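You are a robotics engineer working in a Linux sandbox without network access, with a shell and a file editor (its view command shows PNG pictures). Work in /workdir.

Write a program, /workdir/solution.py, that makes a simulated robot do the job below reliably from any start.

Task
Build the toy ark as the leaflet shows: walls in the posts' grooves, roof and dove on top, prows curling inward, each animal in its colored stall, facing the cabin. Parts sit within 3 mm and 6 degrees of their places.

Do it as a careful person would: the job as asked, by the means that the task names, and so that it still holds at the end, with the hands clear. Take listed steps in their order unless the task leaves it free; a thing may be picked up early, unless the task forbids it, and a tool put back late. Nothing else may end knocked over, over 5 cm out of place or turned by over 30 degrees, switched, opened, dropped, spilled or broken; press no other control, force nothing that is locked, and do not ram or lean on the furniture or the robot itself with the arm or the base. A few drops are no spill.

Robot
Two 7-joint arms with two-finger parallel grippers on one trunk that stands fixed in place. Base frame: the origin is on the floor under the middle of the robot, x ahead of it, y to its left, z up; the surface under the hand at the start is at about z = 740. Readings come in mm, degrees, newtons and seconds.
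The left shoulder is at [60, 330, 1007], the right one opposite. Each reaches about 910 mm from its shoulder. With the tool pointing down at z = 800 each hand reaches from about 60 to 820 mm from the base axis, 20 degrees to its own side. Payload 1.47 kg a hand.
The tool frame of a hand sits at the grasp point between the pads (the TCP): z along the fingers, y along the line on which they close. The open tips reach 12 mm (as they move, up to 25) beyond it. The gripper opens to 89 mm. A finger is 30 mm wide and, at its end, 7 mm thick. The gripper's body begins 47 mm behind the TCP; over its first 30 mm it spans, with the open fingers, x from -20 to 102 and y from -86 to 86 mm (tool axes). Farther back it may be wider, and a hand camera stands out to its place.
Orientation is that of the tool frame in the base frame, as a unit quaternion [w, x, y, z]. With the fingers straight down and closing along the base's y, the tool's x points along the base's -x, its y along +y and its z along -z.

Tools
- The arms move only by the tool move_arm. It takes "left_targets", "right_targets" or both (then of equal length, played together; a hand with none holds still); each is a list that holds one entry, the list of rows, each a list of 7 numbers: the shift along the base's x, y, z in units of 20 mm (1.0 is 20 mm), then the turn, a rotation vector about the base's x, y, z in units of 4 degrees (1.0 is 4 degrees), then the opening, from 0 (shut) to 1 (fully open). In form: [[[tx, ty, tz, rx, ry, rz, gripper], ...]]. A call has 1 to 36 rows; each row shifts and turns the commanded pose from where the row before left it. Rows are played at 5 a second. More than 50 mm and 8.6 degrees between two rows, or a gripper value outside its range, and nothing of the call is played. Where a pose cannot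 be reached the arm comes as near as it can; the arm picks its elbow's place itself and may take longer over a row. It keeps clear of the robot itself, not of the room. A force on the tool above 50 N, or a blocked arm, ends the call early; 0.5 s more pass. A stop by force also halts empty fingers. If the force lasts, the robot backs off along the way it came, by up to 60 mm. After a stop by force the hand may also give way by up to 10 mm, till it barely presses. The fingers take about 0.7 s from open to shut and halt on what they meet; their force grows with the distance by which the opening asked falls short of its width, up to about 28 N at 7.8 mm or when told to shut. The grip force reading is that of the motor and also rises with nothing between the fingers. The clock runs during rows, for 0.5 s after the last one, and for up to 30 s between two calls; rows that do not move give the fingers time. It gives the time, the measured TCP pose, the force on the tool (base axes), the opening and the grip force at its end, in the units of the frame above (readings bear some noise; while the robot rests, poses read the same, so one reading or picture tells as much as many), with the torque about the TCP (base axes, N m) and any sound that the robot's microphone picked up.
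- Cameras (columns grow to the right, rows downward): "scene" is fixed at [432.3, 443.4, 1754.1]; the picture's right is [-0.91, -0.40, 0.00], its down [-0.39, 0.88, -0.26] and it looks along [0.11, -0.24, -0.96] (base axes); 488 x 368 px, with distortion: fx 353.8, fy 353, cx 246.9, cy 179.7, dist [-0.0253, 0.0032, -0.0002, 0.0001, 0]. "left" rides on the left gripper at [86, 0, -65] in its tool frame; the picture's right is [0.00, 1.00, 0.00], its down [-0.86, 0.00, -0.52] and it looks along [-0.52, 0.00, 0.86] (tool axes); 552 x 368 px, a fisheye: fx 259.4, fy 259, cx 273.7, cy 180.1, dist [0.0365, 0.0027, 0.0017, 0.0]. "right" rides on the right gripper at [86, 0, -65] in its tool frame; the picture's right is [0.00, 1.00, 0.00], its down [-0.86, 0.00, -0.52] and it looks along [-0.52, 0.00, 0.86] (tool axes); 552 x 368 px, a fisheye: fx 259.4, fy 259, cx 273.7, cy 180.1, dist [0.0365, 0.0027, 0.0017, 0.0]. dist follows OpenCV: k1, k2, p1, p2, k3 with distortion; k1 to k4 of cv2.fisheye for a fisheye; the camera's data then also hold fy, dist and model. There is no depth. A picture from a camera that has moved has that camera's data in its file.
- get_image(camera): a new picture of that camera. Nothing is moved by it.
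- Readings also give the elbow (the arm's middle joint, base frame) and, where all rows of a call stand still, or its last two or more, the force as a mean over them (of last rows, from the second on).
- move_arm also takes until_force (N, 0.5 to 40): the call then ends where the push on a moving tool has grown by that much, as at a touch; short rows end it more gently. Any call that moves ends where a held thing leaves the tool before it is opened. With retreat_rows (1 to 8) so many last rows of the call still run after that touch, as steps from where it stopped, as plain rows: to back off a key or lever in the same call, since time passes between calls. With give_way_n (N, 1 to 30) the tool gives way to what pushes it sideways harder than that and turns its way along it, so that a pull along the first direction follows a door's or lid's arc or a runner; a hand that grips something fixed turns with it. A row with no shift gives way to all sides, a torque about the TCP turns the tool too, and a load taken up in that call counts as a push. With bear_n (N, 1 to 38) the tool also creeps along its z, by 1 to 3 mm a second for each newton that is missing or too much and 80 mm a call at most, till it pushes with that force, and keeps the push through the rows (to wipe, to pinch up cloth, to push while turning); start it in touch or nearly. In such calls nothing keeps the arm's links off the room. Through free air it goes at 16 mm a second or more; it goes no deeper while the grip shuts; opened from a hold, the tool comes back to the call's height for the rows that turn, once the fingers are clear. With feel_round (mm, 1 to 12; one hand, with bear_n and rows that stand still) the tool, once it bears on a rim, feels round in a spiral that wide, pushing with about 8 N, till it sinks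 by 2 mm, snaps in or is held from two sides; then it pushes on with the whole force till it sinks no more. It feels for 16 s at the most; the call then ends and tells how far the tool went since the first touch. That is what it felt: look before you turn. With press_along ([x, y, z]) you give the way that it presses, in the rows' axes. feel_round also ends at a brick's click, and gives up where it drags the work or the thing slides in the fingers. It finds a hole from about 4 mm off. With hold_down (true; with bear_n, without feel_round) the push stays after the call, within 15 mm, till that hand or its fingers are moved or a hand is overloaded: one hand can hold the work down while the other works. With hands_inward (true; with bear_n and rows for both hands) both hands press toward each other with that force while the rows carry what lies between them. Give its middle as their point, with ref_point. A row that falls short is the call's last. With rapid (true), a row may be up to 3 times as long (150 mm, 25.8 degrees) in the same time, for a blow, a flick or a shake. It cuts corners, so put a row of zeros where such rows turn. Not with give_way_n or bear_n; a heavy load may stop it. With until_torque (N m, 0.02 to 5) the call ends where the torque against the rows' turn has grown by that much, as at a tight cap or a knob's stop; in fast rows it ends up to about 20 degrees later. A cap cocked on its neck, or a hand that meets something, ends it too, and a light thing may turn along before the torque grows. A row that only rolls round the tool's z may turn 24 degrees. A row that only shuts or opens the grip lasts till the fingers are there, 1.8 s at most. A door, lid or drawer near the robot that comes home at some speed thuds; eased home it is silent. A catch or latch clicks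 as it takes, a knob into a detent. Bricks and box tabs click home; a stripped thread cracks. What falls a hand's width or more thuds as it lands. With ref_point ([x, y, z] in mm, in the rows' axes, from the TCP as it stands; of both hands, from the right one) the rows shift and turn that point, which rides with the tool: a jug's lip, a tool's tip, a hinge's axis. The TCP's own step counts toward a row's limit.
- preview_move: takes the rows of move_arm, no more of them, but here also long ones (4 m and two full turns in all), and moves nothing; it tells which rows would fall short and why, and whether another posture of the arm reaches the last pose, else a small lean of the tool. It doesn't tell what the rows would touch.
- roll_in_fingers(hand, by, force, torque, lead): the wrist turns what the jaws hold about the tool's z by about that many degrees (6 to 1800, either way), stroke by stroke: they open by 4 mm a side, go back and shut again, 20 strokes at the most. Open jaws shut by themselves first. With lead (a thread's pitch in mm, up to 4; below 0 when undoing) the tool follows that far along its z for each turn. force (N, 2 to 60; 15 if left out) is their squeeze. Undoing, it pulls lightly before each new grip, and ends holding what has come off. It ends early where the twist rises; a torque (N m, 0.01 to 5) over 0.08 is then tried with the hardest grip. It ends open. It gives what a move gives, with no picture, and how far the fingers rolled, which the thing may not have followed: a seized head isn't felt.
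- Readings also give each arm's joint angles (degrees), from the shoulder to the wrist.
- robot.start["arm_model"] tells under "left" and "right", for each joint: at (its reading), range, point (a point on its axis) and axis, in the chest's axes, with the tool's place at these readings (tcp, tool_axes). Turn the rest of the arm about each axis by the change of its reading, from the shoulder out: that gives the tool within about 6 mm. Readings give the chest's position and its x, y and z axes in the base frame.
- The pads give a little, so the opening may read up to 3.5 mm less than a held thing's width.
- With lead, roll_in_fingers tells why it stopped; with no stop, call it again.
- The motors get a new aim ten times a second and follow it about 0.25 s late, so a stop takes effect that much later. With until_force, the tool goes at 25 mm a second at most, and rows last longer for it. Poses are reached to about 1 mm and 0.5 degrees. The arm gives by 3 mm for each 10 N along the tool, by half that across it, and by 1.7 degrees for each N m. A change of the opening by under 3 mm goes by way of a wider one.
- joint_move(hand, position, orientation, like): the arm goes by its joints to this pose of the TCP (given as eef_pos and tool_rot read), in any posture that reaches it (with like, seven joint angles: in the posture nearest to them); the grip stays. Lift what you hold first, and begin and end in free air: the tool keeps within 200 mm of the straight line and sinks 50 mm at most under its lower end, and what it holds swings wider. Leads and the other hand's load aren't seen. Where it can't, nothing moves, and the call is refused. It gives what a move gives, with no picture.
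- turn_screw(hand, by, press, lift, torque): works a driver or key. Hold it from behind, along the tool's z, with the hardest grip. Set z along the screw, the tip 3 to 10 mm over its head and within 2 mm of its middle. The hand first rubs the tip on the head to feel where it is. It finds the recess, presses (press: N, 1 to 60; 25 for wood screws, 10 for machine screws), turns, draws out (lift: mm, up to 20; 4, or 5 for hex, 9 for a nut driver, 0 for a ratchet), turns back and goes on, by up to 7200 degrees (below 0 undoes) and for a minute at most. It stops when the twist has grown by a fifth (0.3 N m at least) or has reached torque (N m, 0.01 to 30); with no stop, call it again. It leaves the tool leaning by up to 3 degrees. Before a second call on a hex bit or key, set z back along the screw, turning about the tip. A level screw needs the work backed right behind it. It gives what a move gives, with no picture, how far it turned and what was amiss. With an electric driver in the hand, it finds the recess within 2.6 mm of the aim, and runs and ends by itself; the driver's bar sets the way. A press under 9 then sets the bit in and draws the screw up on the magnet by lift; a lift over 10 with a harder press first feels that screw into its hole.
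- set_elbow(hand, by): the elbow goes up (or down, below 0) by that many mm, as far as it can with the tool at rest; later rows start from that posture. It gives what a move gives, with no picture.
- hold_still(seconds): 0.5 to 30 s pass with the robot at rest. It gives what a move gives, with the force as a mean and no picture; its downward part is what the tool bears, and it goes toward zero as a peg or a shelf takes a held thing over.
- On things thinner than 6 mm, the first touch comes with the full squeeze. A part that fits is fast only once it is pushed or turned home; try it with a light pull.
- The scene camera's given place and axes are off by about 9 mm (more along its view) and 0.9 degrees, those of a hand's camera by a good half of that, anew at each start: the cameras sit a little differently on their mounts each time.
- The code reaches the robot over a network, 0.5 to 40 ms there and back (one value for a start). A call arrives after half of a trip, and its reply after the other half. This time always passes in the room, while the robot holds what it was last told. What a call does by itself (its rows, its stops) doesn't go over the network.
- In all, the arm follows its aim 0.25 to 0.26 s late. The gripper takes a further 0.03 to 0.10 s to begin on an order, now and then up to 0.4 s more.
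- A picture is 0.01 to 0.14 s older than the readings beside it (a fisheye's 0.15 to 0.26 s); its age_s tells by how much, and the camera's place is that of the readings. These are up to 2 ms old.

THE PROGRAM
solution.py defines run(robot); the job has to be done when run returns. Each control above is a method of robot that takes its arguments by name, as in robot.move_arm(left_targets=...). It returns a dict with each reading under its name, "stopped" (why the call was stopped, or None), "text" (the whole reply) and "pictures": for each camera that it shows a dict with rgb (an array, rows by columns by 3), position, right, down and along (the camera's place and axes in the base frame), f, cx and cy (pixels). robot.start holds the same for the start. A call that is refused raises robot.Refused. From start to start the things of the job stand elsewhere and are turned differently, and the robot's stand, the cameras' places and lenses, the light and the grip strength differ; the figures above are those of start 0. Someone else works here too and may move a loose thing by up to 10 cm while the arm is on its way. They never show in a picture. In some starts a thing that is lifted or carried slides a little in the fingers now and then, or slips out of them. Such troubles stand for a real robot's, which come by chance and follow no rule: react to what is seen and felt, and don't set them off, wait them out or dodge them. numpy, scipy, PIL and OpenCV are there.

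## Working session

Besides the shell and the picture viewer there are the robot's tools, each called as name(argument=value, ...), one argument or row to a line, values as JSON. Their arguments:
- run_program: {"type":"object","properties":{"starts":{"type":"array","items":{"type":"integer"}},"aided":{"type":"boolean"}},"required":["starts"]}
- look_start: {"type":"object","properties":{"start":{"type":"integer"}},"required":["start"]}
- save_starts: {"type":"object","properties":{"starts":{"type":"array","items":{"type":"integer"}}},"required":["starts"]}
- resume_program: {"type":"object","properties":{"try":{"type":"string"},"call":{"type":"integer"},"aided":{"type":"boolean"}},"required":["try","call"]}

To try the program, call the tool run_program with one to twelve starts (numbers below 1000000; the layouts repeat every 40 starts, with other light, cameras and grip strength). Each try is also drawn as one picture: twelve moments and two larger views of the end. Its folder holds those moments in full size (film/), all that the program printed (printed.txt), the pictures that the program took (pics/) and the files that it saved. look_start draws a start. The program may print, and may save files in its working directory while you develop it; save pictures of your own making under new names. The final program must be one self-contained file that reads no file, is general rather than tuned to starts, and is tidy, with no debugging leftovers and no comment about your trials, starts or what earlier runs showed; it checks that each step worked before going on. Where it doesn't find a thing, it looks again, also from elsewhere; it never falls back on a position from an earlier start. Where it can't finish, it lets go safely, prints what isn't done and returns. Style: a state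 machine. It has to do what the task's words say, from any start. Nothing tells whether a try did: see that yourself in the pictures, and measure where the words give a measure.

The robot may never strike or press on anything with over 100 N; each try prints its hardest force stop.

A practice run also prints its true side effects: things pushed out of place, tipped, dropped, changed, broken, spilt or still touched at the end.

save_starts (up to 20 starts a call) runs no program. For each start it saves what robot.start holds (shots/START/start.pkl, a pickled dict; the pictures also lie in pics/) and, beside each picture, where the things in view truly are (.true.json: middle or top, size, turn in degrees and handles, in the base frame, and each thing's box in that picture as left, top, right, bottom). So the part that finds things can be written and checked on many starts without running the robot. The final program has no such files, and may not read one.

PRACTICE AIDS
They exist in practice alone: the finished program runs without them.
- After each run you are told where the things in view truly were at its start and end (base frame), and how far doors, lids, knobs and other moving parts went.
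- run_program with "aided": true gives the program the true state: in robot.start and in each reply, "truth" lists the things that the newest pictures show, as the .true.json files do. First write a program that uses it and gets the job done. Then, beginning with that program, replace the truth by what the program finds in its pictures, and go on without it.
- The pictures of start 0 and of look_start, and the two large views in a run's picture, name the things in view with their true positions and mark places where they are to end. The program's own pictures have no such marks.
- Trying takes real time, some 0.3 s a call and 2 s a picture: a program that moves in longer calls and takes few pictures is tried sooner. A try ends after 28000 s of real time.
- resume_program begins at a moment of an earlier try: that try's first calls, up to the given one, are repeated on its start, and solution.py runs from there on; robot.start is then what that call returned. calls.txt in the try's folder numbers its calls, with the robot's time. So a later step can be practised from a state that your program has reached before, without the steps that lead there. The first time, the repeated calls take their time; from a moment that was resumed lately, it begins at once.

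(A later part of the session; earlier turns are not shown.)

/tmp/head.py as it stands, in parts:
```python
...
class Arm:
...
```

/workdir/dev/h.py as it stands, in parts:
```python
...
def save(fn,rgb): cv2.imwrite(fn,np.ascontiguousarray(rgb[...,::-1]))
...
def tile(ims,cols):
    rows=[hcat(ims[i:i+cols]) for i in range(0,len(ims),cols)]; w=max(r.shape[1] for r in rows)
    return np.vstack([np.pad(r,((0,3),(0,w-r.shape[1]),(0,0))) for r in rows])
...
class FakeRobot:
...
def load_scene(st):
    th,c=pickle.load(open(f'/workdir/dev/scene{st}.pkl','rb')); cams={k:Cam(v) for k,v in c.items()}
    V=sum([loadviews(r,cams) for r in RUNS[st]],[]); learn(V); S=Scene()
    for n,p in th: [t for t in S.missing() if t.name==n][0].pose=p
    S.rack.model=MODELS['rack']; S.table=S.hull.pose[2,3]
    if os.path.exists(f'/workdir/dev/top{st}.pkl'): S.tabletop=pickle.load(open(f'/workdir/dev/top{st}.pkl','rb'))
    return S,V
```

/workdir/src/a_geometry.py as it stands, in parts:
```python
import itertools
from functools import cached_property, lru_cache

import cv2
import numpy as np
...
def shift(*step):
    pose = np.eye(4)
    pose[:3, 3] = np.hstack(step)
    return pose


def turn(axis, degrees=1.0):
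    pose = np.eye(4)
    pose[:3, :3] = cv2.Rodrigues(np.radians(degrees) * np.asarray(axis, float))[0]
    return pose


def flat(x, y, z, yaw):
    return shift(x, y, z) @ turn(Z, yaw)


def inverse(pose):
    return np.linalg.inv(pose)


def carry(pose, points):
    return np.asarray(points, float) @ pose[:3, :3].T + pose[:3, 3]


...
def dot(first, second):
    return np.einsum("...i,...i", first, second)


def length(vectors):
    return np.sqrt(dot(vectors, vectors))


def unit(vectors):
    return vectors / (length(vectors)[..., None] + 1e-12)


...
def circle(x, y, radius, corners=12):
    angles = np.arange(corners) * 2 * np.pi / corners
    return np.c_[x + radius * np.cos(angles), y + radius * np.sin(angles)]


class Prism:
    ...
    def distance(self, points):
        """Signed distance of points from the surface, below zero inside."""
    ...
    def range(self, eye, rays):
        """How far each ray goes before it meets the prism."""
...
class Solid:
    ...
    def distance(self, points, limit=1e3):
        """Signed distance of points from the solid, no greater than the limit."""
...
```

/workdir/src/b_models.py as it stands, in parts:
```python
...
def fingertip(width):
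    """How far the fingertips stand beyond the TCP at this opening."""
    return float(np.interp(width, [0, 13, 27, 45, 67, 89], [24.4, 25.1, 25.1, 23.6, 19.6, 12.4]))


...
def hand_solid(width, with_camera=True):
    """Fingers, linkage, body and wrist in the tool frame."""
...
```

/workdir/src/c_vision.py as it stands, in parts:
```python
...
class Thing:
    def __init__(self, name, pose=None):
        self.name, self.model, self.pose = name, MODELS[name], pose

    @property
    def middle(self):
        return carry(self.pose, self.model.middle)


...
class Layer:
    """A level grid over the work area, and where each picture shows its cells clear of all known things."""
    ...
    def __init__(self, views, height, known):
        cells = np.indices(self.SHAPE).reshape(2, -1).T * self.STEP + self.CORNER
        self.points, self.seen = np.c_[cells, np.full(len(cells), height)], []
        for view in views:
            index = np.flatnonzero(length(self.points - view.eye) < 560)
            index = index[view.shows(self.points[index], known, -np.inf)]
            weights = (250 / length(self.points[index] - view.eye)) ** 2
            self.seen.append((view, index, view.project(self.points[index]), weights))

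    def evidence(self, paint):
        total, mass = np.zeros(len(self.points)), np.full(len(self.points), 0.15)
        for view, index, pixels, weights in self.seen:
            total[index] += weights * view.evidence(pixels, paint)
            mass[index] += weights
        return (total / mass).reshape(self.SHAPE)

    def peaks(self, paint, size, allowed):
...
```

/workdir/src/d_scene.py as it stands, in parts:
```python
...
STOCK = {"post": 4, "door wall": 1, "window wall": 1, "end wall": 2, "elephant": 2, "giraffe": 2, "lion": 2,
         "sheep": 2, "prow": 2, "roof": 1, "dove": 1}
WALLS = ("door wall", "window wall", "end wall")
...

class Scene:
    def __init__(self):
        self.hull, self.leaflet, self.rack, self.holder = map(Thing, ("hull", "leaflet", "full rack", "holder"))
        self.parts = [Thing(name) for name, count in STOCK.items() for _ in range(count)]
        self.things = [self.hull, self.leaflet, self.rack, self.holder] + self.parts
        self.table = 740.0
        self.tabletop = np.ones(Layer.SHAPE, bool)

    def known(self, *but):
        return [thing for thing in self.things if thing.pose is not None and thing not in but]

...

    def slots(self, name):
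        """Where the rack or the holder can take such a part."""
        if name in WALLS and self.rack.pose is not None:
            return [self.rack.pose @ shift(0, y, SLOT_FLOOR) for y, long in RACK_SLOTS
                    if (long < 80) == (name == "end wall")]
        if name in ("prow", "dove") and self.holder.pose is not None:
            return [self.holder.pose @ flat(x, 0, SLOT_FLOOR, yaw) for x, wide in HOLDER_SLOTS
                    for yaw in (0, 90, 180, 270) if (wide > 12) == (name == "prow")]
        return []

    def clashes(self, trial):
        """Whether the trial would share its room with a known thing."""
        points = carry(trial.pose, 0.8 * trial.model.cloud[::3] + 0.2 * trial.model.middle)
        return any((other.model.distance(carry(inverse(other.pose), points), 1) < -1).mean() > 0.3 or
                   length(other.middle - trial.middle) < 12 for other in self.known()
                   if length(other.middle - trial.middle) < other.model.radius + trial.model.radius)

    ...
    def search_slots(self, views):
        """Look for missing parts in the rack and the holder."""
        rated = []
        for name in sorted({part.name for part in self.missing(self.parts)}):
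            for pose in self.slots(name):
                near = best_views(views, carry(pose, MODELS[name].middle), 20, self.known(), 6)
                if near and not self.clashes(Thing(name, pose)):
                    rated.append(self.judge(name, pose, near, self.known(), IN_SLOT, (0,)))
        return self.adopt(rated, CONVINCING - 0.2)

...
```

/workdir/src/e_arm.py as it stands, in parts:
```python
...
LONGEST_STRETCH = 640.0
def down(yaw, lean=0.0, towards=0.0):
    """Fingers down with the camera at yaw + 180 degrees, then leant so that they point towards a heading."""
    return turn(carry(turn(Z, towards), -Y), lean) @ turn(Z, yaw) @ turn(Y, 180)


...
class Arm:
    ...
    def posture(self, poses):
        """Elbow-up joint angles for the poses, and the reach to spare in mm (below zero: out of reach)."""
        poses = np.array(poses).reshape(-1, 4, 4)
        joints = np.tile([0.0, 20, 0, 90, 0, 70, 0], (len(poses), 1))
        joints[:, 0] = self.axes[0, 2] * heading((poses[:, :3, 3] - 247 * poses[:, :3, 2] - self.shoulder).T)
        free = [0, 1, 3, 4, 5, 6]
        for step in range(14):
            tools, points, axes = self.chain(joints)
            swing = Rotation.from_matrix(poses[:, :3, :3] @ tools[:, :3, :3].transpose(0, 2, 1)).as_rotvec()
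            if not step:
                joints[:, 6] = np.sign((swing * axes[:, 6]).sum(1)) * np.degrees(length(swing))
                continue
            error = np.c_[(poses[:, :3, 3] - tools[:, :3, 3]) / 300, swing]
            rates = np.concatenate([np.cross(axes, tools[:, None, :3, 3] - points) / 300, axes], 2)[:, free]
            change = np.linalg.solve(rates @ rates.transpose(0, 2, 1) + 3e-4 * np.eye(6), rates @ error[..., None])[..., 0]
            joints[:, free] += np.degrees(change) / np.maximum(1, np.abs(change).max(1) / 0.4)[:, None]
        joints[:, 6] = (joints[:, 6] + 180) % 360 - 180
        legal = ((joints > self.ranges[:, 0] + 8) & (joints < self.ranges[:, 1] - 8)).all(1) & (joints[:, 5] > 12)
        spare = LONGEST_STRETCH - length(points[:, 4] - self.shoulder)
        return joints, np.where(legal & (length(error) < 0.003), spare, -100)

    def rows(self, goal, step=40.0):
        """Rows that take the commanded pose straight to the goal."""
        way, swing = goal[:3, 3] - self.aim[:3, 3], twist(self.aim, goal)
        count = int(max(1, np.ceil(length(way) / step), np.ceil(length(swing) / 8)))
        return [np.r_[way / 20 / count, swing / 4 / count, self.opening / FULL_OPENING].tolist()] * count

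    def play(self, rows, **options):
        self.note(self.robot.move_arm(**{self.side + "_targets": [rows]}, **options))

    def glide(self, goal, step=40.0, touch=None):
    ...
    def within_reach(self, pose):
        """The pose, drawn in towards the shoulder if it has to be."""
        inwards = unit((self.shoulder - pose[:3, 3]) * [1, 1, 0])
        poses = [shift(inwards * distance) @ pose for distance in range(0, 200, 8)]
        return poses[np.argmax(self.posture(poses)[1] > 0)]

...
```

```bash
cd /workdir; sed -n '/^def run/,$p' runs/011_start17/solution.py; cat runs/011_start17/printed.txt | cut -c1-200 | head -50
```

```text
def run(robot):
    T=robot.start['truth']; h=[t for t in T if t['name']=='ark hull'][0]; H=np.array(h['centre'],float); H[2]=794
    A={s:Arm2(robot,s) for s in ('left','right')}; L,R=A['left'],A['right']
    def park(a): a.jump([420,a.sg*400,1050],down(180))
    def still(a,g,n=1):
        o=robot.move_arm(**{a.side+'_targets':[[[0,0,0,0,0,0,g]]*n]}); a.g=g; a.take(o); return o
    def hull():
        t=[t for t in robot.get_image(camera='scene')['truth'] if t['name']=='ark hull'][0]; print('hull',t['centre'],t['yaw'],t['tilt']); return np.array([*t['centre'][:2],794.]),t['yaw']
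    park(L); park(R)
    if H[0]>740:
        for a in (L,R,L,R):
            H,yaw=hull()
            S=H+Rz(yaw)@[-a.sg*144,-21,0]
            Rg=tilted(yaw+(180 if a.sg>0 else 180),yaw+90,14)
            still(a,.7); w=a.o[a.side+'_gripper_width']
            far=Rg[:,1]*np.sign(Rg[0,1])
            p=S-far*(w/2+3.5)-Rg[:,2]*20.5
            if not a.jump(p+[0,0,60],Rg): continue
            a.go(p+[0,0,10],Rg); a.snap('hook')
            o=a.go(p+[0,0,-15],Rg,step=4,until_force=3); print('depth',a.p-p,o[a.side+'_force'])
            a.cp=a.p.copy(); a.go(a.p+[0,0,2],Rg)
            for k in range(3):
                o=a.go(a.cp+[-15,0,0],Rg,step=5); print('pull',o[a.side+'_force'],o[a.side+'_wrist_torque'])
            a.go(a.cp+[3,0,0],Rg); a.go(a.cp+[0,0,60],Rg); park(a)
        hull()
    else:
        def side(a,tag,c,yaw,z,offs=(-20,)):
            for y in (yaw+90,yaw-90):
                Rg=down(y); p=np.array([c[0],c[1],z])+Rg[:,0]*20
                if not a.jump(p+[0,0,90],Rg): continue
                a.go(p,Rg); a.snap(tag); a.go(p+[0,0,90],Rg)
        for t in T:
            if t['name'] in('wooden sheep','wooden giraffe','wooden dove'): print(t)
        if H[0]>680:
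            side(R,'lion',(510,-208),104,812); park(R)
            for t in T:
                if t['name']=='grooved post':
                    c=np.array(t['centre'],float); c[2]=875; Rg=down(t['yaw']+180 if abs(t['yaw'])<90 else t['yaw'])
                    if L.jump(c+Rg[:,0]*-30+[0,0,60],Rg): L.go(c+Rg[:,0]*-30,Rg); L.snap('post %d %d %d'%(c[0],c[1],t['yaw'])); L.go(c+Rg[:,0]*-30+[0,0,60],Rg)
            for y in (90,180,-90):
                if L.jump([660,365,900],down(y)): L.snap('rack')
            park(L)
            for y in (90,180,-90):
                if R.jump([545,-299,900],down(y)): R.snap('holder')
            return
        side(R,'dove',(507,-283),74,815)
        side(R,'elephant',(531,-87.5),103,815)
        side(R,'sheep',(442,-411),166,810)
        side(R,'prow',(487,-399),-90,840)
        park(R)
        side(L,'giraffe',(457,77),-171,845)
hull [766.0, -13.0, 767.0] -94.0 0
depth [-0.5   0.01 -6.56] [0.1, -0.1, 0.7]
pull [2.1, -0.2, 1.4] [-0.03, -0.09, 0.01]
pull [2.1, -0.9, 0.1] [-0.01, -0.02, 0.03]
pull [2.0, -1.1, -0.3] [0.01, -0.06, 0.0]
hull [748.0, -10.0, 767.0] -84.0 0
depth [ 0.01  0.23 -6.53] [0.3, 0.1, 0.9]
pull [0.8, -0.1, 0.3] [0.01, -0.07, -0.02]
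pull [1.6, -0.6, 0.5] [0.03, 0.0, -0.02]
pull [2.2, -1.2, 0.7] [0.01, 0.0, -0.06]
hull [730.0, -14.0, 767.0] -94.0 0
depth [ 0.09 -0.2  -6.63] [-0.3, 0.1, 1.0]
pull [1.9, -1.3, 2.3] [-0.01, -0.06, -0.01]
pull [1.0, -1.1, -0.5] [-0.03, -0.05, 0.04]
pull [2.2, -0.7, 1.0] [0.0, -0.03, 0.05]
hull [712.0, -11.0, 767.0] -84.0 0
depth [ 0.11 -0.38 -6.56] [0.2, -1.0, -0.5]
pull [1.0, -0.7, 0.4] [-0.01, -0.07, -0.02]
pull [1.6, -0.4, 0.3] [-0.01, -0.02, -0.02]
pull [1.3, 0.6, -0.1] [0.03, 0.0, -0.03]
hull [695.0, -15.0, 767.0] -94.0 0
```

```bash
cd /workdir; cat runs/018_start26/log.txt | sed -n 1,30p | cut -c1-170; cat > /tmp/t12.py <<'E'
exec(open('/workdir/dev/h.py').read())
a=Arm(FakeRobot(0),'left'); rng=np.random.default_rng(0)
print(a.ranges.T)
P=np.array([shift(rng.uniform(420,900),rng.uniform(-300,560),rng.uniform(770,1010))@down(rng.uniform(-180,180),rng.choice([0,12,24,36,45]),rng.uniform(-180,180)) for _ in range(3000)])
t=time.time(); J,s=a.posture(P); print(time.time()-t)
t=time.time(); a.posture(P[:4]); print(time.time()-t)
w=P[:,:3,3]-247*P[:,:3,2]-a.shoulder; al=dot(w,P[:,:3,2]); b=np.sqrt(dot(w,w)-al**2); ap=640-np.hypot(al,b-76)
ok=(s>-50)&(s<60); print(np.percentile((ap-s)[ok],[0,1,10,50,90,99,100]))
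bad=(s==-100)&(ap>5); print(bad.sum(),(ap>5).sum()); print(np.c_[P[bad][:25,:3,3],P[bad][:25,:3,2],J[bad][:25],ap[bad][:25]].round(1))
E
python /tmp/t12.py
```

```text
w 19.9 [0.23 0.26 0.1 ] [-0.08 -0.03 -0.07]
up [-0.  0.  1.] [ 0.34 -0.03 -0.94]
--- 2 [-0. -0.]
touch [-0.58  0.57 -0.66] rot [-0.34  0.36 -0.29] F [0.2, -0.7, 0.8] t 20.0 stopped in row 6
wig 0.8 [ 0.11  1.   -0.56] rot [-0.45  0.36 -0.31] F [-1.7, -1.7, 3.7] t 22.6 
wig 1.3 [ 0.25  0.98 -0.56] rot [-0.46  0.14 -0.31] F [-0.1, -2.8, 0.9] t 25.1 
wig 1.8 [-0.15  0.58 -1.26] rot [-0.46  0.14 -0.31] F [-0.1, -2.7, 0.7] t 27.6 
wig 2.4 [ 0.36  1.51 -6.36] rot [-0.24 -0.01 -0.28] F [1.6, -0.2, 0.6] t 30.1 
home [  0.4    1.5  -13.86] rot [-0.12  0.23 -0.25] F [-1.7, -0.4, 5.6] t 32.3 
out [-1.77  1.51 13.64] rot [-0.11  0.34 -0.25] F [-0.6, -1.0, -0.2] t 35.1 
--- 3.5 [-0. -0.]
touch [ 0.08 -1.76  0.24] rot [ 0.37 -0.02  0.19] F [-0.2, 0.0, 0.3] t 38.2 stopped in row 6
wig 0.8 [ 0.08 -1.96  0.14] rot [0.04 0.11 0.13] F [-0.4, 0.4, 3.3] t 40.7 
wig 1.3 [ 0.04 -1.24  0.34] rot [-0.08  0.    0.11] F [0.0, 0.8, 4.7] t 43.2 
wig 1.8 [-0.2  -0.1  -2.06] rot [ 0.28 -0.03  0.05] F [1.2, 2.1, -0.2] t 45.7 
wig 2.4 [  0.05  -1.57 -12.66] rot [ 0.04 -0.    0.13] F [0.5, 0.5, 0.4] t 48.3 
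home [  0.15  -1.57 -13.86] rot [ 0.04 -0.    0.13] F [-2.0, 1.2, 3.5] t 50.4 
out [ 0.    0.6  13.14] rot [ 0.04 -0.    0.13] F [-0.9, 0.3, 0.4] t 53.2 
--- 2 [ 0. -0.]
touch [ 0.5   0.   -0.46] rot [ 0.04 -0.    0.13] F [-0.6, -0.1, 0.0] t 56.2 stopped in row 5
wig 0.8 [ 0.05 -0.17 -4.16] rot [-0.08  0.23 -0.48] F [-0.9, 0.3, -0.2] t 58.7 
home [  0.42   0.08 -13.36] rot [-0.11 -0.01 -0.37] F [-2.2, 0.6, 4.0] t 60.9 
out [-2.1  -0.87 13.14] rot [-0.09 -0.02 -0.48] F [0.4, -0.2, -0.7] t 63.6 
--- 3.5 [0. 0.]
touch [1.27 0.25 0.14] rot [-0.08  0.    0.11] F [0.0, 0.0, 0.5] t 66.7 stopped in row 5
wig 0.8 [ 1.01  0.33 -0.46] rot [0.04 0.11 0.13] F [-1.3, 0.3, 3.2] t 69.2 
wig 1.3 [ 1.37  0.04 -0.76] rot [-0.08 -0.13  0.1 ] F [-0.8, 0.2, 2.9] t 71.7 
wig 1.8 [  1.56   0.11 -11.86] rot [-0.3   0.02  0.07] F [0.1, -0.2, 1.3] t 74.3 
home [  1.57   0.15 -13.86] rot [-0.08  0.    0.11] F [-1.8, -0.7, 5.3] t 76.4 
out [ 0.3   0.4  12.94] rot [-0.08  0.    0.11] F [0.7, -0.4, -0.2] t 79.2 
[[-175. -116. -175.   -3. -175.  -95. -175.]
 [ 175.  118.  175.  181.  175.  178.  175.]]
0.6776752471923828
0.017878293991088867
[-1.08 -0.16 -0.11  0.32  3.95  8.3  18.38]
188 1589
[[ 492.1   87.3  961.1    0.5   -0.3   -0.8   30.3  -11.5    0.   146.3   14.6    9.5   99.8  330.5]
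 [ 631.4  520.9  890.     0.4    0.4   -0.8  -18.4   16.5    0.   120.   -55.6   17.5 -175.3  228.7]
 [ 493.1 -128.6  873.7   -0.2   -0.7   -0.7   34.7   31.5    0.    98.4   58.    53.7 -178.7  140.4]
 [ 523.9    6.1  823.5    0.4   -0.2   -0.9   34.2   19.5    0.   127.9  -11.5    8.9  146.7  243.6]
 [ 602.8  -90.5  840.6    0.    -0.    -1.    37.8   52.4    0.    59.7   -0.    67.9 -171.1   24.1]
 [ 576.8  436.7  770.     0.2   -0.6   -0.8  -23.7   32.3    0.   110.8   47.9   52.   168.4  184. ]
 [ 617.4  469.1  976.4    0.     0.    -1.   -14.    20.     0.    89.5   -0.    70.5  178.1   96.7]
 [ 762.2  310.1  933.7    0.7    0.1   -0.7   -1.7   27.2    0.   104.9  -44.2    4.1  -15.4  162.3]
 [ 553.   307.3  900.9    0.1    0.2   -1.     6.4    5.4    0.   123.8  -14.8   46.2  174.7  226.3]
 [ 439.6 -138.2  791.8    0.2    0.5   -0.8   61.6   57.5    0.    61.3  -27.7   85.9 -170.2   28.9]
 [ 606.   349.2  935.3    0.6   -0.4   -0.7   -8.7    3.5    0.   129.1   70.1   32.2 -178.8  277.2]
 [ 566.4  252.7  834.7    0.4   -0.2   -0.9   10.5   10.4    0.   137.7   29.5    9.7 -123.6  294. ]
 [ 518.8  496.9  848.6   -0.5   -0.4   -0.8  -24.    40.6    0.    79.3    7.7   95.4 -175.6   67.7]
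 [ 445.  -108.5  790.     0.5   -0.5   -0.7   51.2   32.5    0.   134.2    7.6  -31.7   97.4  272. ]
 [ 635.   150.5  800.1    0.    -0.    -1.    17.3   36.4    0.    94.3   -0.    49.2 -177.4  112.2]
 [ 572.8 -254.4 1009.2    0.2   -0.7   -0.7   44.7   38.2    0.    72.7   40.3   36.1  171.2   56.4]
 [ 625.5  -53.7  963.1    0.5   -0.5   -0.7   36.7   21.     0.   109.    42.1    6.9   64.2  176.5]
 [ 669.2  524.1  798.5    0.7    0.    -0.7  -15.    34.3    0.   105.9  118.3    9.7    5.4  216.2]
 [ 587.1  419.5  882.8    0.6    0.1   -0.8  -11.8    6.7    0.   142.3  -11.8   -5.1   40.3  310.6]
 [ 539.2  249.3  841.     0.    -0.    -1.     9.5   12.9    0.   123.2   -0.    43.9  169.2  222.2]
 [ 424.1  -34.2  882.2    0.    -0.    -1.    45.    13.9    0.   114.1   -0.    52.   175.3  184.4]
 [ 593.2  313.1  965.6    0.7   -0.2   -0.7    4.3   -4.4    0.   136.4   70.    11.7  -12.1  315.4]
 [ 639.   265.9  770.1    0.4    0.1   -0.9    3.7   29.8    0.   120.7  -38.6    7.6   56.1  222.3]
 [ 552.6  423.1  987.1    0.     0.    -1.   -10.7    5.3    0.   107.3    0.    67.4  178.4  158. ]
 [ 535.9  514.6  895.6    0.6    0.1   -0.8  -16.7    1.1    0.   140.1   62.5    6.9  179.   327.7]]
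```

```bash
cd /workdir; cat > src/f_plan.py <<'E'

# ------------------------------------------------------------------ plans

LEANS = (0, 12, -12, 24, -24, 36, -36, 45, -45)
GAP = 4.0
HOVER = 65.0
DETOUR = 5.0
HANDY_HULL = 690.0


class Grasp(NamedTuple):
    """The tool's pose in a thing's frame, the width between the pads, the opening on the way in, and its flaws."""
    tool: np.ndarray
    width: float
    opening: int
    cost: float = 0.0
    square: bool = True


class Place(NamedTuple):
    """A pose for a part, in the frame of the thing that takes it this deep (None: on the table)."""
    offset: np.ndarray
    anchor: Thing = None
    depth: float = 0.0
    cost: float = 0.0

    @property
    def pose(self):
        return self.anchor.pose @ self.offset if self.anchor else self.offset

    @property
    def rise(self):
        return max(HOVER, self.depth + 20)


class Move(NamedTuple):
    """An arm takes a thing to a place by a grasp or, with a pull, hooks it and draws it that way."""
    cost: float
    thing: Thing
    arm: Arm
    grasp: Grasp
    place: Place = None
    pull: np.ndarray = None


def pinch(model, pad, square):
    """The grasp that results when pads, 10 mm from their ends at this frame, close on the model."""
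    points = carry(inverse(pad), model.cloud)
    between = points[(np.abs(points[:, 0]) < 15) & (np.abs(points[:, 2] + 6) < 16)]
    if len(between) < 12:
        return None
    low, high = between[:, 1].min(), between[:, 1].max()
    opening = round(high - low + (2 if square else 4) * GAP)
    patches = [between[np.abs(between[:, 1] - face) < (0.6 if square else 2), ::2] for face in (low, high)]
    centres = np.array([patch.mean(0) for patch in patches])
    size = min(np.sqrt(patch.var(0).sum()) for patch in patches)
    lever = length(carry(pad, np.insert(centres.mean(0), 1, 0)) - model.mass_centre)
    cost = (20 / (size + 10)) ** 6 + length(centres[0] - centres[1]) / 8 + lever / 30
    tool = pad @ shift(0, (low + high) / 2, 10 - fingertip(high - low))
    if opening > FULL_OPENING or hand_solid(opening).distance(carry(inverse(tool), model.cloud), 3).min() < 2.5:
        return None
    return Grasp(tool, high - low, opening, cost if square else 4 + cost / 10, square)


@lru_cache(None)
def grasps(name, up, square):
    """Ways to pinch a part that rests with this direction up: square on its flat sides, or any other way."""
    model, found = MODELS[name], []
    axis = min((Y, X, Z), key=lambda direction: abs(direction @ up) // 0.4)
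    up = unit(up - axis * (axis @ up))
    level = shift(model.mass_centre)
    level[:3, :3] = np.c_[np.cross(axis, up), axis, up]
    for skew, lean in itertools.product(range(0, 180, 30), LEANS):
        frame = level @ turn(Z, skew)
        if square != (np.abs(frame[0 if name == "post" else 1:2, 1]).max() > 0.99):
            continue
        points, tried = carry(inverse(frame), model.cloud), []
        corner = np.abs(turn(Y, lean)[2, :3]) @ (15, 0, 10)
        for along in np.ptp(points[:, 0]) * np.array([0, 0.15, -0.15, 0.3, -0.3]):
            top = points[np.abs(points[:, 0] - along) < 15, 2].max()
            tried += [pinch(model, frame @ shift(along, 0, lowest + corner) @ turn(Y, lean) @ down(0), square)
                      for lowest in np.unique(np.maximum(top - np.array([13, 20, 28, 38]), points[:, 2].min() + 3))]
        tried = sorted(filter(None, tried), key=lambda grasp: grasp.cost)[:10 if square else 5]
        found += [grasp._replace(tool=grasp.tool @ turn(Z, flip)) for grasp in tried for flip in (0, 180)
                  if grasp.cost < 6]
    return found


class Planner:
    """Chooses moves for the scene as it stands."""

    def __init__(self, scene, arms):
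        self.scene, self.arms, self.rated = scene, arms, {}

    def cloud(self, thing, middle):
        """Points of all other things near the middle."""
        points = np.vstack([carry(other.pose, other.model.cloud) for other in self.scene.known(thing)])
        return points[length((points - middle)[:, :2]) < 220]

    def clearance(self, tool, opening, cloud):
        hand = hand_solid(opening)
        lowest = carry(tool, hand.corners)[:, 2].min()
        points = carry(inverse(tool), cloud[cloud[:, 2] > lowest - 8])
        return min(hand.distance(points, 8).min(initial=8), lowest - self.scene.table + 1)

    def rate(self, part, place, choices):
        """What it costs each arm (rows) to hold the part at the place by each grasp (columns)."""
        key = (place.pose.tobytes(), id(choices))
        if key not in self.rated:
            tools = place.pose @ np.array([grasp.tool for grasp in choices]).reshape(-1, 4, 4)
            lean = np.degrees(np.arccos(-tools[:, 2, 2].clip(-1, 1)))
            spare = np.array([np.minimum(arm.spare(tools), arm.spare(shift(0, 0, place.rise) @ tools))
                              for arm in self.arms])
            costs = np.where((spare > 0) & (lean < 49) & (np.abs(tools[:, 2, 1]) < 0.45),
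                             (lean / 30) ** 2 + (np.maximum(30 - spare, 0) / 30) ** 2, np.inf)
            if not place.cost:
                cloud = self.cloud(part, place.pose[:3, 3])
                for index in np.flatnonzero(np.isfinite(costs).any(0)):
                    room = self.clearance(tools[index], choices[index].opening, cloud)
                    costs[:, index] += ((8 - room) / 4) ** 2 if room > 1.5 else np.inf
            self.rated[key] = costs
        return self.rated[key]

    def options(self, part, start, end, square):
        choices = grasps(part.name, tuple(start.pose[2, :3].round(1) + 0.0), square)
        flaws = np.array([grasp.cost + (0 if square or not end.anchor else DETOUR) for grasp in choices])
        return choices, self.rate(part, start, choices) + self.rate(part, end, choices) + flaws + end.cost

    def leg(self, part, start, end, square):
        """The cheapest move from one place to another that the arm's joints and the room allow, if any."""
        choices, costs = self.options(part, start, end, square)
        for row, column in zip(*np.unravel_index(np.argsort(costs, None)[:40], costs.shape)):
            arm, grasp = self.arms[row], choices[column]
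            if np.isinf(costs[row, column]):
                break
            if all(self.fits(arm, part, place, grasp) for place in (start, end)):
                return Move(costs[row, column], part, arm, grasp, end)
        return None

    def fits(self, arm, thing, place, grasp):
        tool = place.pose @ grasp.tool
        return (self.clearance(tool, grasp.opening, self.cloud(thing, tool[:3, 3])) > 1.5 and
                arm.reaches([tool, shift(0, 0, place.rise) @ tool]))

    def stops(self, part, reserved):
        """Places where the part can wait: free slots, and roomy spots on the table."""
        scene, model = self.scene, part.model
        stops = [Place(inverse(stand.pose) @ pose, stand, SLOT_DEPTH, 1.0) for stand, pose in scene.slots(part.name)
                 if not scene.clashes(Thing(part.name, pose), part)]
        if part.name not in WALLS:
            tippy = 4.0 if part.name in ("prow", "dove") else 0.1
            for spot, room in scene.free_spots(part, length(model.bounds[1, :2]) + 12, reserved):
                stops += [Place(flat(*spot, scene.table, yaw), cost=tippy + (max(45 - room, 0) / 25) ** 2)
                          for yaw in range(0, 360, 30)]
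        return stops

    def relay(self, part, seats, reserved=()):
        """The first of two moves by way of a stop; with no seats, the move that merely sets the part aside."""
        start, stops = Place(part.pose), self.stops(part, reserved)
        for square in (True, False):
            rated = []
            for stop in stops:
                onward = [(self.options(part, stop, seat, True)[1].min(initial=np.inf), seat) for seat in seats]
                cost, seat = min(onward, key=lambda pair: pair[0], default=(0, None))
                rated.append((cost + self.options(part, start, stop, square)[1].min(initial=np.inf), stop, seat))
            moves = []
            for _, stop, seat in sorted(rated, key=lambda entry: entry[0])[:30]:
                first = self.leg(part, start, stop, square)
                second = first and (self.leg(part, stop, seat, True) if seat else first._replace(cost=0))
                if second:
                    moves.append(first._replace(cost=first.cost + second.cost))
                    if len(moves) == 3:
                        break
            if moves:
                return cheapest(moves)
        return None

    def bring(self, parts, seats):
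        """The best move that takes one of the parts to one of the seats, or on its way there."""
        move = cheapest(self.leg(part, Place(part.pose), seat, True) for part in parts for seat in seats)
        if move and move.cost < 2 * DETOUR:
            return move
        relay = cheapest(self.relay(part, seats) for part in parts)
        return cheapest([move, relay and relay._replace(cost=relay.cost + DETOUR)])

    def clear(self, things, reserved=()):
        """A move that sets one of the things aside."""
        return next(filter(None, (self.relay(thing, [], reserved) for thing in things)), None)

    def draw(self, thing, arms, hooks, pull, goal):
        """Pull a thing by one of the hooks; if loose parts are in its way to the goal, set one aside first."""
        scene, moves = self.scene, []
        for arm, hook in itertools.product(arms, hooks):
            tools = [shift(step) @ thing.pose @ hook.tool for step in (0 * Z, pull, HOVER * Z)]
            if arm.reaches(tools):
                cloud = self.cloud(thing, tools[0][:3, 3])
                room = min(self.clearance(tool, hook.opening, cloud) for tool in tools[:2])
                moves.append(Move(hook.cost + (DETOUR if room < 2 else 0), thing, arm, hook, pull=pull))
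        move = cheapest(moves)
        if move:
            swept = [Thing(thing.name, pose) for pose in (shift(pull / 2) @ thing.pose, goal)]
            near = [part for part in scene.loose(thing) if min(separation(part, other) for other in swept) < 8]
            if move.cost >= DETOUR:
                near += scene.neighbours(thing, (thing.pose @ move.grasp.tool)[:3, 3])[:1]
            return self.clear(near, swept) or (move if move.cost < DETOUR else None)
        return None

    def draw_hull(self):
        """While the hull is too far away, draw its farther end in with a fingertip in an outer stall."""
        hull = self.scene.hull
        if hull.pose[0, 3] < HANDY_HULL + 6:
            return None
        facing = flat(0, 0, 0, 0 if hull.pose[0, 1] > 0 else 180)
        end = max((-144, 144), key=lambda x: carry(hull.pose @ facing, (x, 0, 0))[0])
        stall = facing @ shift(end, -STALL_ROW, DECK - STALL_DEPTH + 2)
        hooks = [Grasp(stall @ down(0, lean, 90) @ shift(0, -21, 1 - fingertip(35)) @ turn(Z, flip), 0, 35, lean / 15)
                 for lean in (14, 24, 34) for flip in (0, 180)]
        excess = carry(hull.pose @ facing, (end, 0, 0))[0] - HANDY_HULL
        pull = -X * (min(excess, 35) + 6)
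        goal = shift(pull / 2) @ hull.pose @ turn(Z, 7 * np.sign(end))
        arm = min(self.arms, key=lambda arm: length(arm.shoulder - (hull.pose @ stall)[:3, 3]))
        return self.draw(hull, [arm], hooks, pull, goal)

    def draw_roof(self, roof):
        """Hook the shut fingers behind the nearer end of the ridge, to turn it and draw it in."""
        arm = min(self.arms, key=lambda arm: length(arm.shoulder - roof.middle))
        along, across = (arm.shoulder - roof.middle) @ roof.pose[:3, :2]
        facing = flat(0, 0, 0, 0 if across < 0 else 180)
        ridge = facing @ shift(-40 * np.sign(along * across), 22, 38)
        hooks = [Grasp(ridge @ down(-90, lean, 90) @ shift(15.5, 0, -fingertip(0)), 0, 0, lean / 15)
                 for lean in (15, 30, 42)]
        pull = -52 * (roof.pose @ facing)[:3, 1]
        return self.draw(roof, [arm], hooks, pull, shift(pull / 2) @ roof.pose)


def cheapest(moves):
    return min(filter(None, moves), key=lambda move: move.cost, default=None)
E
python - <<'E'
p='/workdir/src/a_geometry.py'; s=open(p).read()
s=s.replace("from functools import cached_property, lru_cache\n","from functools import cached_property, lru_cache\nfrom typing import NamedTuple\n")
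open(p,'w').write(s)

p='/workdir/src/e_arm.py'; s=open(p).read()
s=s.replace('''        legal = ((joints > self.ranges[:, 0] + 8) & (joints < self.ranges[:, 1] - 8)).all(1) & (joints[:, 5] > 12)
        spare = LONGEST_STRETCH - length(points[:, 4] - self.shoulder)
        return joints, np.where(legal & (length(error) < 0.003), spare, -100)
''','''        legal = ((joints > self.ranges[:, 0] + 8) & (joints < self.ranges[:, 1] - 8)).all(1)
        legal &= (joints[:, 5] > 5) & (np.abs(joints[:, 4]) < 100) & (length(error) < 0.003)
        return joints, legal & (length(points[:, 4] - self.shoulder) < LONGEST_STRETCH + 5)

    def spare(self, poses):
        """A quick estimate of the reach, in mm, that is left at each pose."""
        wrist = poses[:, :3, 3] - 247 * poses[:, :3, 2] - self.shoulder
        return LONGEST_STRETCH - np.hypot(dot(wrist, poses[:, :3, 2]), length(np.cross(wrist, poses[:, :3, 2])) - 76)

    def reaches(self, poses):
        joints, legal = self.posture(poses)
        return legal.all() and np.ptp(joints, axis=0).max() < 50
''')
s=s.replace('"""Elbow-up joint angles for the poses, and the reach to spare in mm (below zero: out of reach)."""','"""Elbow-up joint angles for the poses, and whether the arm can take each with ease."""')
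s=s.replace("poses[np.argmax(self.posture(poses)[1] > 0)]","poses[np.argmax(self.spare(np.array(poses)) > 0)]")
open(p,'w').write(s)

p='/workdir/src/d_scene.py'; s=open(p).read()
s=s.replace('''            return [self.rack.pose @ shift(0, y, SLOT_FLOOR) for y, long in RACK_SLOTS''','''            return [(self.rack, self.rack.pose @ shift(0, y, SLOT_FLOOR)) for y, long in RACK_SLOTS''')
s=s.replace('''            return [self.holder.pose @ flat(x, 0, SLOT_FLOOR, yaw) for x, wide in HOLDER_SLOTS''','''            return [(self.holder, self.holder.pose @ flat(x, 0, SLOT_FLOOR, yaw)) for x, wide in HOLDER_SLOTS''')
s=s.replace("for pose in self.slots(name):","for _, pose in self.slots(name):")
s=s.replace("def clashes(self, trial):","def clashes(self, trial, *but):").replace("length(other.middle - trial.middle) < 12 for other in self.known()","length(other.middle - trial.middle) < 12 for other in self.known(*but)")
s=s.replace('''    def slots(self, name):''','''    def loose(self, *but):
        return [part for part in self.parts if part.pose is not None and part.seat is None and part not in but]

    def neighbours(self, thing, point):
        """The other loose parts about a point, the nearest first."""
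        near = [(length((part.middle - point)[:2]), part) for part in self.loose(thing) if part.name not in WALLS]
        return [part for distance, part in sorted(near, key=lambda pair: pair[0]) if distance < 110]

    def free_spots(self, part, radius, reserved):
        """Well spread spots of bare table before the hull, with the room to spare around a part of this radius."""
        cells = Layer.cells()
        taken = np.vstack([carry(thing.pose, thing.model.cloud) for thing in [*self.known(part), *reserved]])
        room = np.minimum(cKDTree(taken[:, :2]).query(cells)[0], self.bare.ravel() + 15) - radius
        usable = (room > 0) & (self.bare.ravel() > radius - 10) & (cells[:, 0] < self.hull.pose[0, 3] - 30)
        usable &= length(cells - part.middle[:2]) > 40
        spots = []
        while usable.any() and len(spots) < 16:
            best = np.argmax(np.where(usable, np.minimum(room, 50) - np.abs(cells[:, 1]) / 15, -np.inf))
            spots.append((cells[best], room[best]))
            usable &= length(cells - cells[best]) > 55
        return spots

    def slots(self, name):''')
s=s.replace('''        self.tabletop = np.ones(Layer.SHAPE, bool)
''','''        self.tabletop, self.bare = np.ones(Layer.SHAPE, bool), np.zeros(Layer.SHAPE)
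''')
s=s.replace('''class Scene:''','''def separation(first, second):
    """The least distance between two things, seen from above."""
    first, second = (carry(thing.pose, thing.model.cloud)[:, :2] for thing in (first, second))
    return cKDTree(second).query(first)[0].min()


class Scene:''')
s+='''
    def map_table(self, views):
        """For each cell of the table, how far it is to the table's edge or to something unknown."""
        layer = Layer(views, self.table, self.known())
        clutter = layer.average(lambda view, pixels: 1 - view.evidence(pixels, TABLE).clip(0)) > 0.65
        clutter = cv2.morphologyEx(clutter.astype("u1"), cv2.MORPH_OPEN, np.ones((5, 5))) | ~self.tabletop
        self.bare = Layer.STEP * cv2.distanceTransform(np.pad(1 - clutter, 1), cv2.DIST_L2, 5)[1:-1, 1:-1]
'''
open(p,'w').write(s)

p='/workdir/src/c_vision.py'; s=open(p).read()
s=s.replace('''        self.name, self.model, self.pose = name, MODELS[name], pose
''','''        self.name, self.model, self.pose = name, MODELS[name], pose
        self.seat = None
''')
s=s.replace('''        cells = np.indices(self.SHAPE).reshape(2, -1).T * self.STEP + self.CORNER
        self.points, self.seen''','''        cells = self.cells()
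        self.points, self.seen''')
s=s.replace('''    def evidence(self, paint):
        total, mass = np.zeros(len(self.points)), np.full(len(self.points), 0.15)
        for view, index, pixels, weights in self.seen:
            total[index] += weights * view.evidence(pixels, paint)
            mass[index] += weights
        return (total / mass).reshape(self.SHAPE)
''','''    @classmethod
    def cells(cls):
        return np.indices(cls.SHAPE).reshape(2, -1).T * cls.STEP + cls.CORNER

    def average(self, reading):
        total, mass = np.zeros(len(self.points)), np.full(len(self.points), 0.15)
        for view, index, pixels, weights in self.seen:
            total[index] += weights * reading(view, pixels)
            mass[index] += weights
        return (total / mass).reshape(self.SHAPE)

    def evidence(self, paint):
        return self.average(lambda view, pixels: view.evidence(pixels, paint))
''')
open(p,'w').write(s)
E
cat > /tmp/t13.py <<'E'
exec(open('/workdir/dev/h.py').read())
for n in STOCK:
    t=time.time(); G=grasps(n,(0,0,1.),True); print(n,len(G),'%.1f'%(time.time()-t))
    for lean in (0,24,45):
        g=[x for x in G if abs(np.degrees(np.arccos(-x.tool[2,2]))-lean)<1][:8:2]
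        print('   ',lean,' '.join('(%.0f,%.0f w%.0f c%.1f)'%(*carry(x.tool,[0,0,15])[::2],x.width,x.cost) for x in g))
ims=[]
for st in (0,1,7,32):
    S,V=load_scene(st); S.map_table(V)
    im=np.dstack([(S.bare*3).clip(0,255)]*3).astype('u1'); im=cv2.resize(im,None,fx=3,fy=3,interpolation=0)
    for t in S.known():
        for p in carry(t.pose,t.model.cloud)[::3]: cv2.circle(im,tuple((((p[:2]-Layer.CORNER)/5+.5)*3).astype(int)[::-1].tolist()),1,(255,0,0))
    for p,r in S.free_spots(S.parts[-1],34,()): cv2.circle(im,tuple((((p[:2]-Layer.CORNER)/5+.5)*3).astype(int)[::-1].tolist()),int(r*.6)+1,(0,200,0))
    ims.append(im[::-1,::-1])
save('/workdir/view/a.png',tile(ims,2))
E
python /tmp/t13.py
```

```text
post 360 0.5
    0 (4,58 w20 c1.4) (1,58 w20 c1.4) (-2,58 w20 c1.4) (7,58 w20 c1.5)
    24 (1,63 w20 c1.5) (-2,63 w20 c1.5) (-5,63 w20 c1.7) (4,63 w20 c1.8)
    45 (4,66 w20 c1.7) (-5,66 w20 c1.7) (-2,66 w20 c1.7) (1,66 w20 c1.8)
door wall 180 0.3
    0 (0,43 w6 c1.0) (0,53 w6 c1.1) (15,43 w6 c1.2) (-15,43 w6 c1.2)
    24 (-0,48 w6 c1.1) (-15,48 w6 c1.2) (15,48 w6 c1.3) (-0,58 w6 c1.4)
    45 (15,50 w6 c1.2) (-0,50 w6 c1.2) (-0,60 w6 c1.4) (-15,60 w6 c1.5)
window wall 180 0.2
    0 (0,43 w6 c0.8) (0,53 w6 c1.2) (15,43 w6 c1.2) (-15,43 w6 c1.2)
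    24 (-0,48 w6 c1.0) (-15,48 w6 c1.3) (-0,58 w6 c1.3) (15,48 w6 c1.4)
    45 (-0,50 w6 c1.2) (15,50 w6 c1.4) (-0,60 w6 c1.5) (-15,60 w6 c1.5)
end wall 180 0.2
    0 (0,43 w6 c1.1) (18,43 w6 c1.2) (-18,43 w6 c1.2) (9,43 w6 c1.3)
    24 (-0,48 w6 c1.1) (9,48 w6 c1.1) (-9,48 w6 c1.2) (-18,48 w6 c1.2)
    45 (-18,50 w6 c1.1) (9,50 w6 c1.1) (-9,50 w6 c1.2) (-0,50 w6 c1.2)
elephant 180 0.3
    0 (-6,19 w14 c0.7) (0,20 w14 c0.7) (7,20 w14 c0.7) (-6,29 w14 c0.9)
    24 (-6,24 w14 c0.7) (1,25 w14 c0.8) (-12,23 w14 c0.9) (7,25 w14 c1.0)
    45 (-6,27 w14 c0.7) (1,28 w14 c0.9) (7,28 w14 c1.1) (-6,37 w14 c1.1)
giraffe 180 0.3
    0 (-11,33 w14 c1.3) (-5,45 w14 c1.3) (-11,43 w14 c1.5) (8,52 w14 c1.8)
    24 (-11,38 w14 c1.1) (-11,48 w14 c1.7) (-5,50 w14 c1.7) (2,57 w14 c2.1)
    45 (-11,41 w14 c1.2) (-11,51 w14 c1.5) (-4,53 w14 c1.7) (2,60 w14 c2.0)
lion 180 0.3
    0 (-6,27 w14 c1.0) (0,27 w14 c1.0) (6,27 w14 c1.2) (-12,24 w14 c1.3)
    24 (-12,30 w14 c1.2) (-6,32 w14 c1.3) (13,22 w14 c1.3) (0,32 w14 c1.3)
    45 (-12,32 w14 c1.3) (-6,34 w14 c1.4) (0,34 w14 c1.5) (7,34 w14 c1.7)
sheep 180 0.3
    0 (-6,18 w14 c0.8) (-0,20 w14 c0.8) (6,20 w14 c0.9) (-6,26 w14 c1.2)
    24 (-6,24 w14 c0.8) (-0,25 w14 c0.9) (-13,24 w14 c1.2) (6,25 w14 c1.3)
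    45 (-0,28 w14 c1.0) (-6,26 w14 c1.0) (-13,26 w14 c1.1) (6,28 w14 c1.3)
prow 180 0.3
    0 (3,41 w14 c1.1) (7,41 w14 c1.1) (0,41 w14 c1.1) (-3,41 w14 c1.1)
    24 (0,46 w14 c1.1) (3,46 w14 c1.2) (-3,46 w14 c1.3) (7,46 w14 c1.4)
    45 (-3,48 w14 c1.2) (4,48 w14 c1.3) (0,48 w14 c1.3) (7,48 w14 c1.4)
roof 98 0.4
    0 (21,47 w16 c2.0) (-21,47 w16 c2.0) (-0,47 w16 c2.1) (21,27 w65 c2.2)
    24 (0,52 w16 c2.2) (21,52 w16 c2.6) (-21,52 w16 c2.6) (-41,52 w16 c2.9)
    45 (0,55 w16 c3.6) (-21,55 w16 c3.7) (-41,55 w16 c3.8) (21,55 w16 c4.2)
dove 180 0.3
    0 (-1,32 w12 c0.9) (4,32 w12 c0.9) (-1,22 w12 c1.0) (-7,32 w12 c1.1)
    24 (-1,27 w12 c0.9) (-7,27 w12 c0.9) (-12,27 w12 c1.1) (-1,37 w12 c1.2)
    45 (-7,30 w12 c0.7) (-1,30 w12 c0.9) (-12,30 w12 c1.1) (4,40 w12 c1.4)
```

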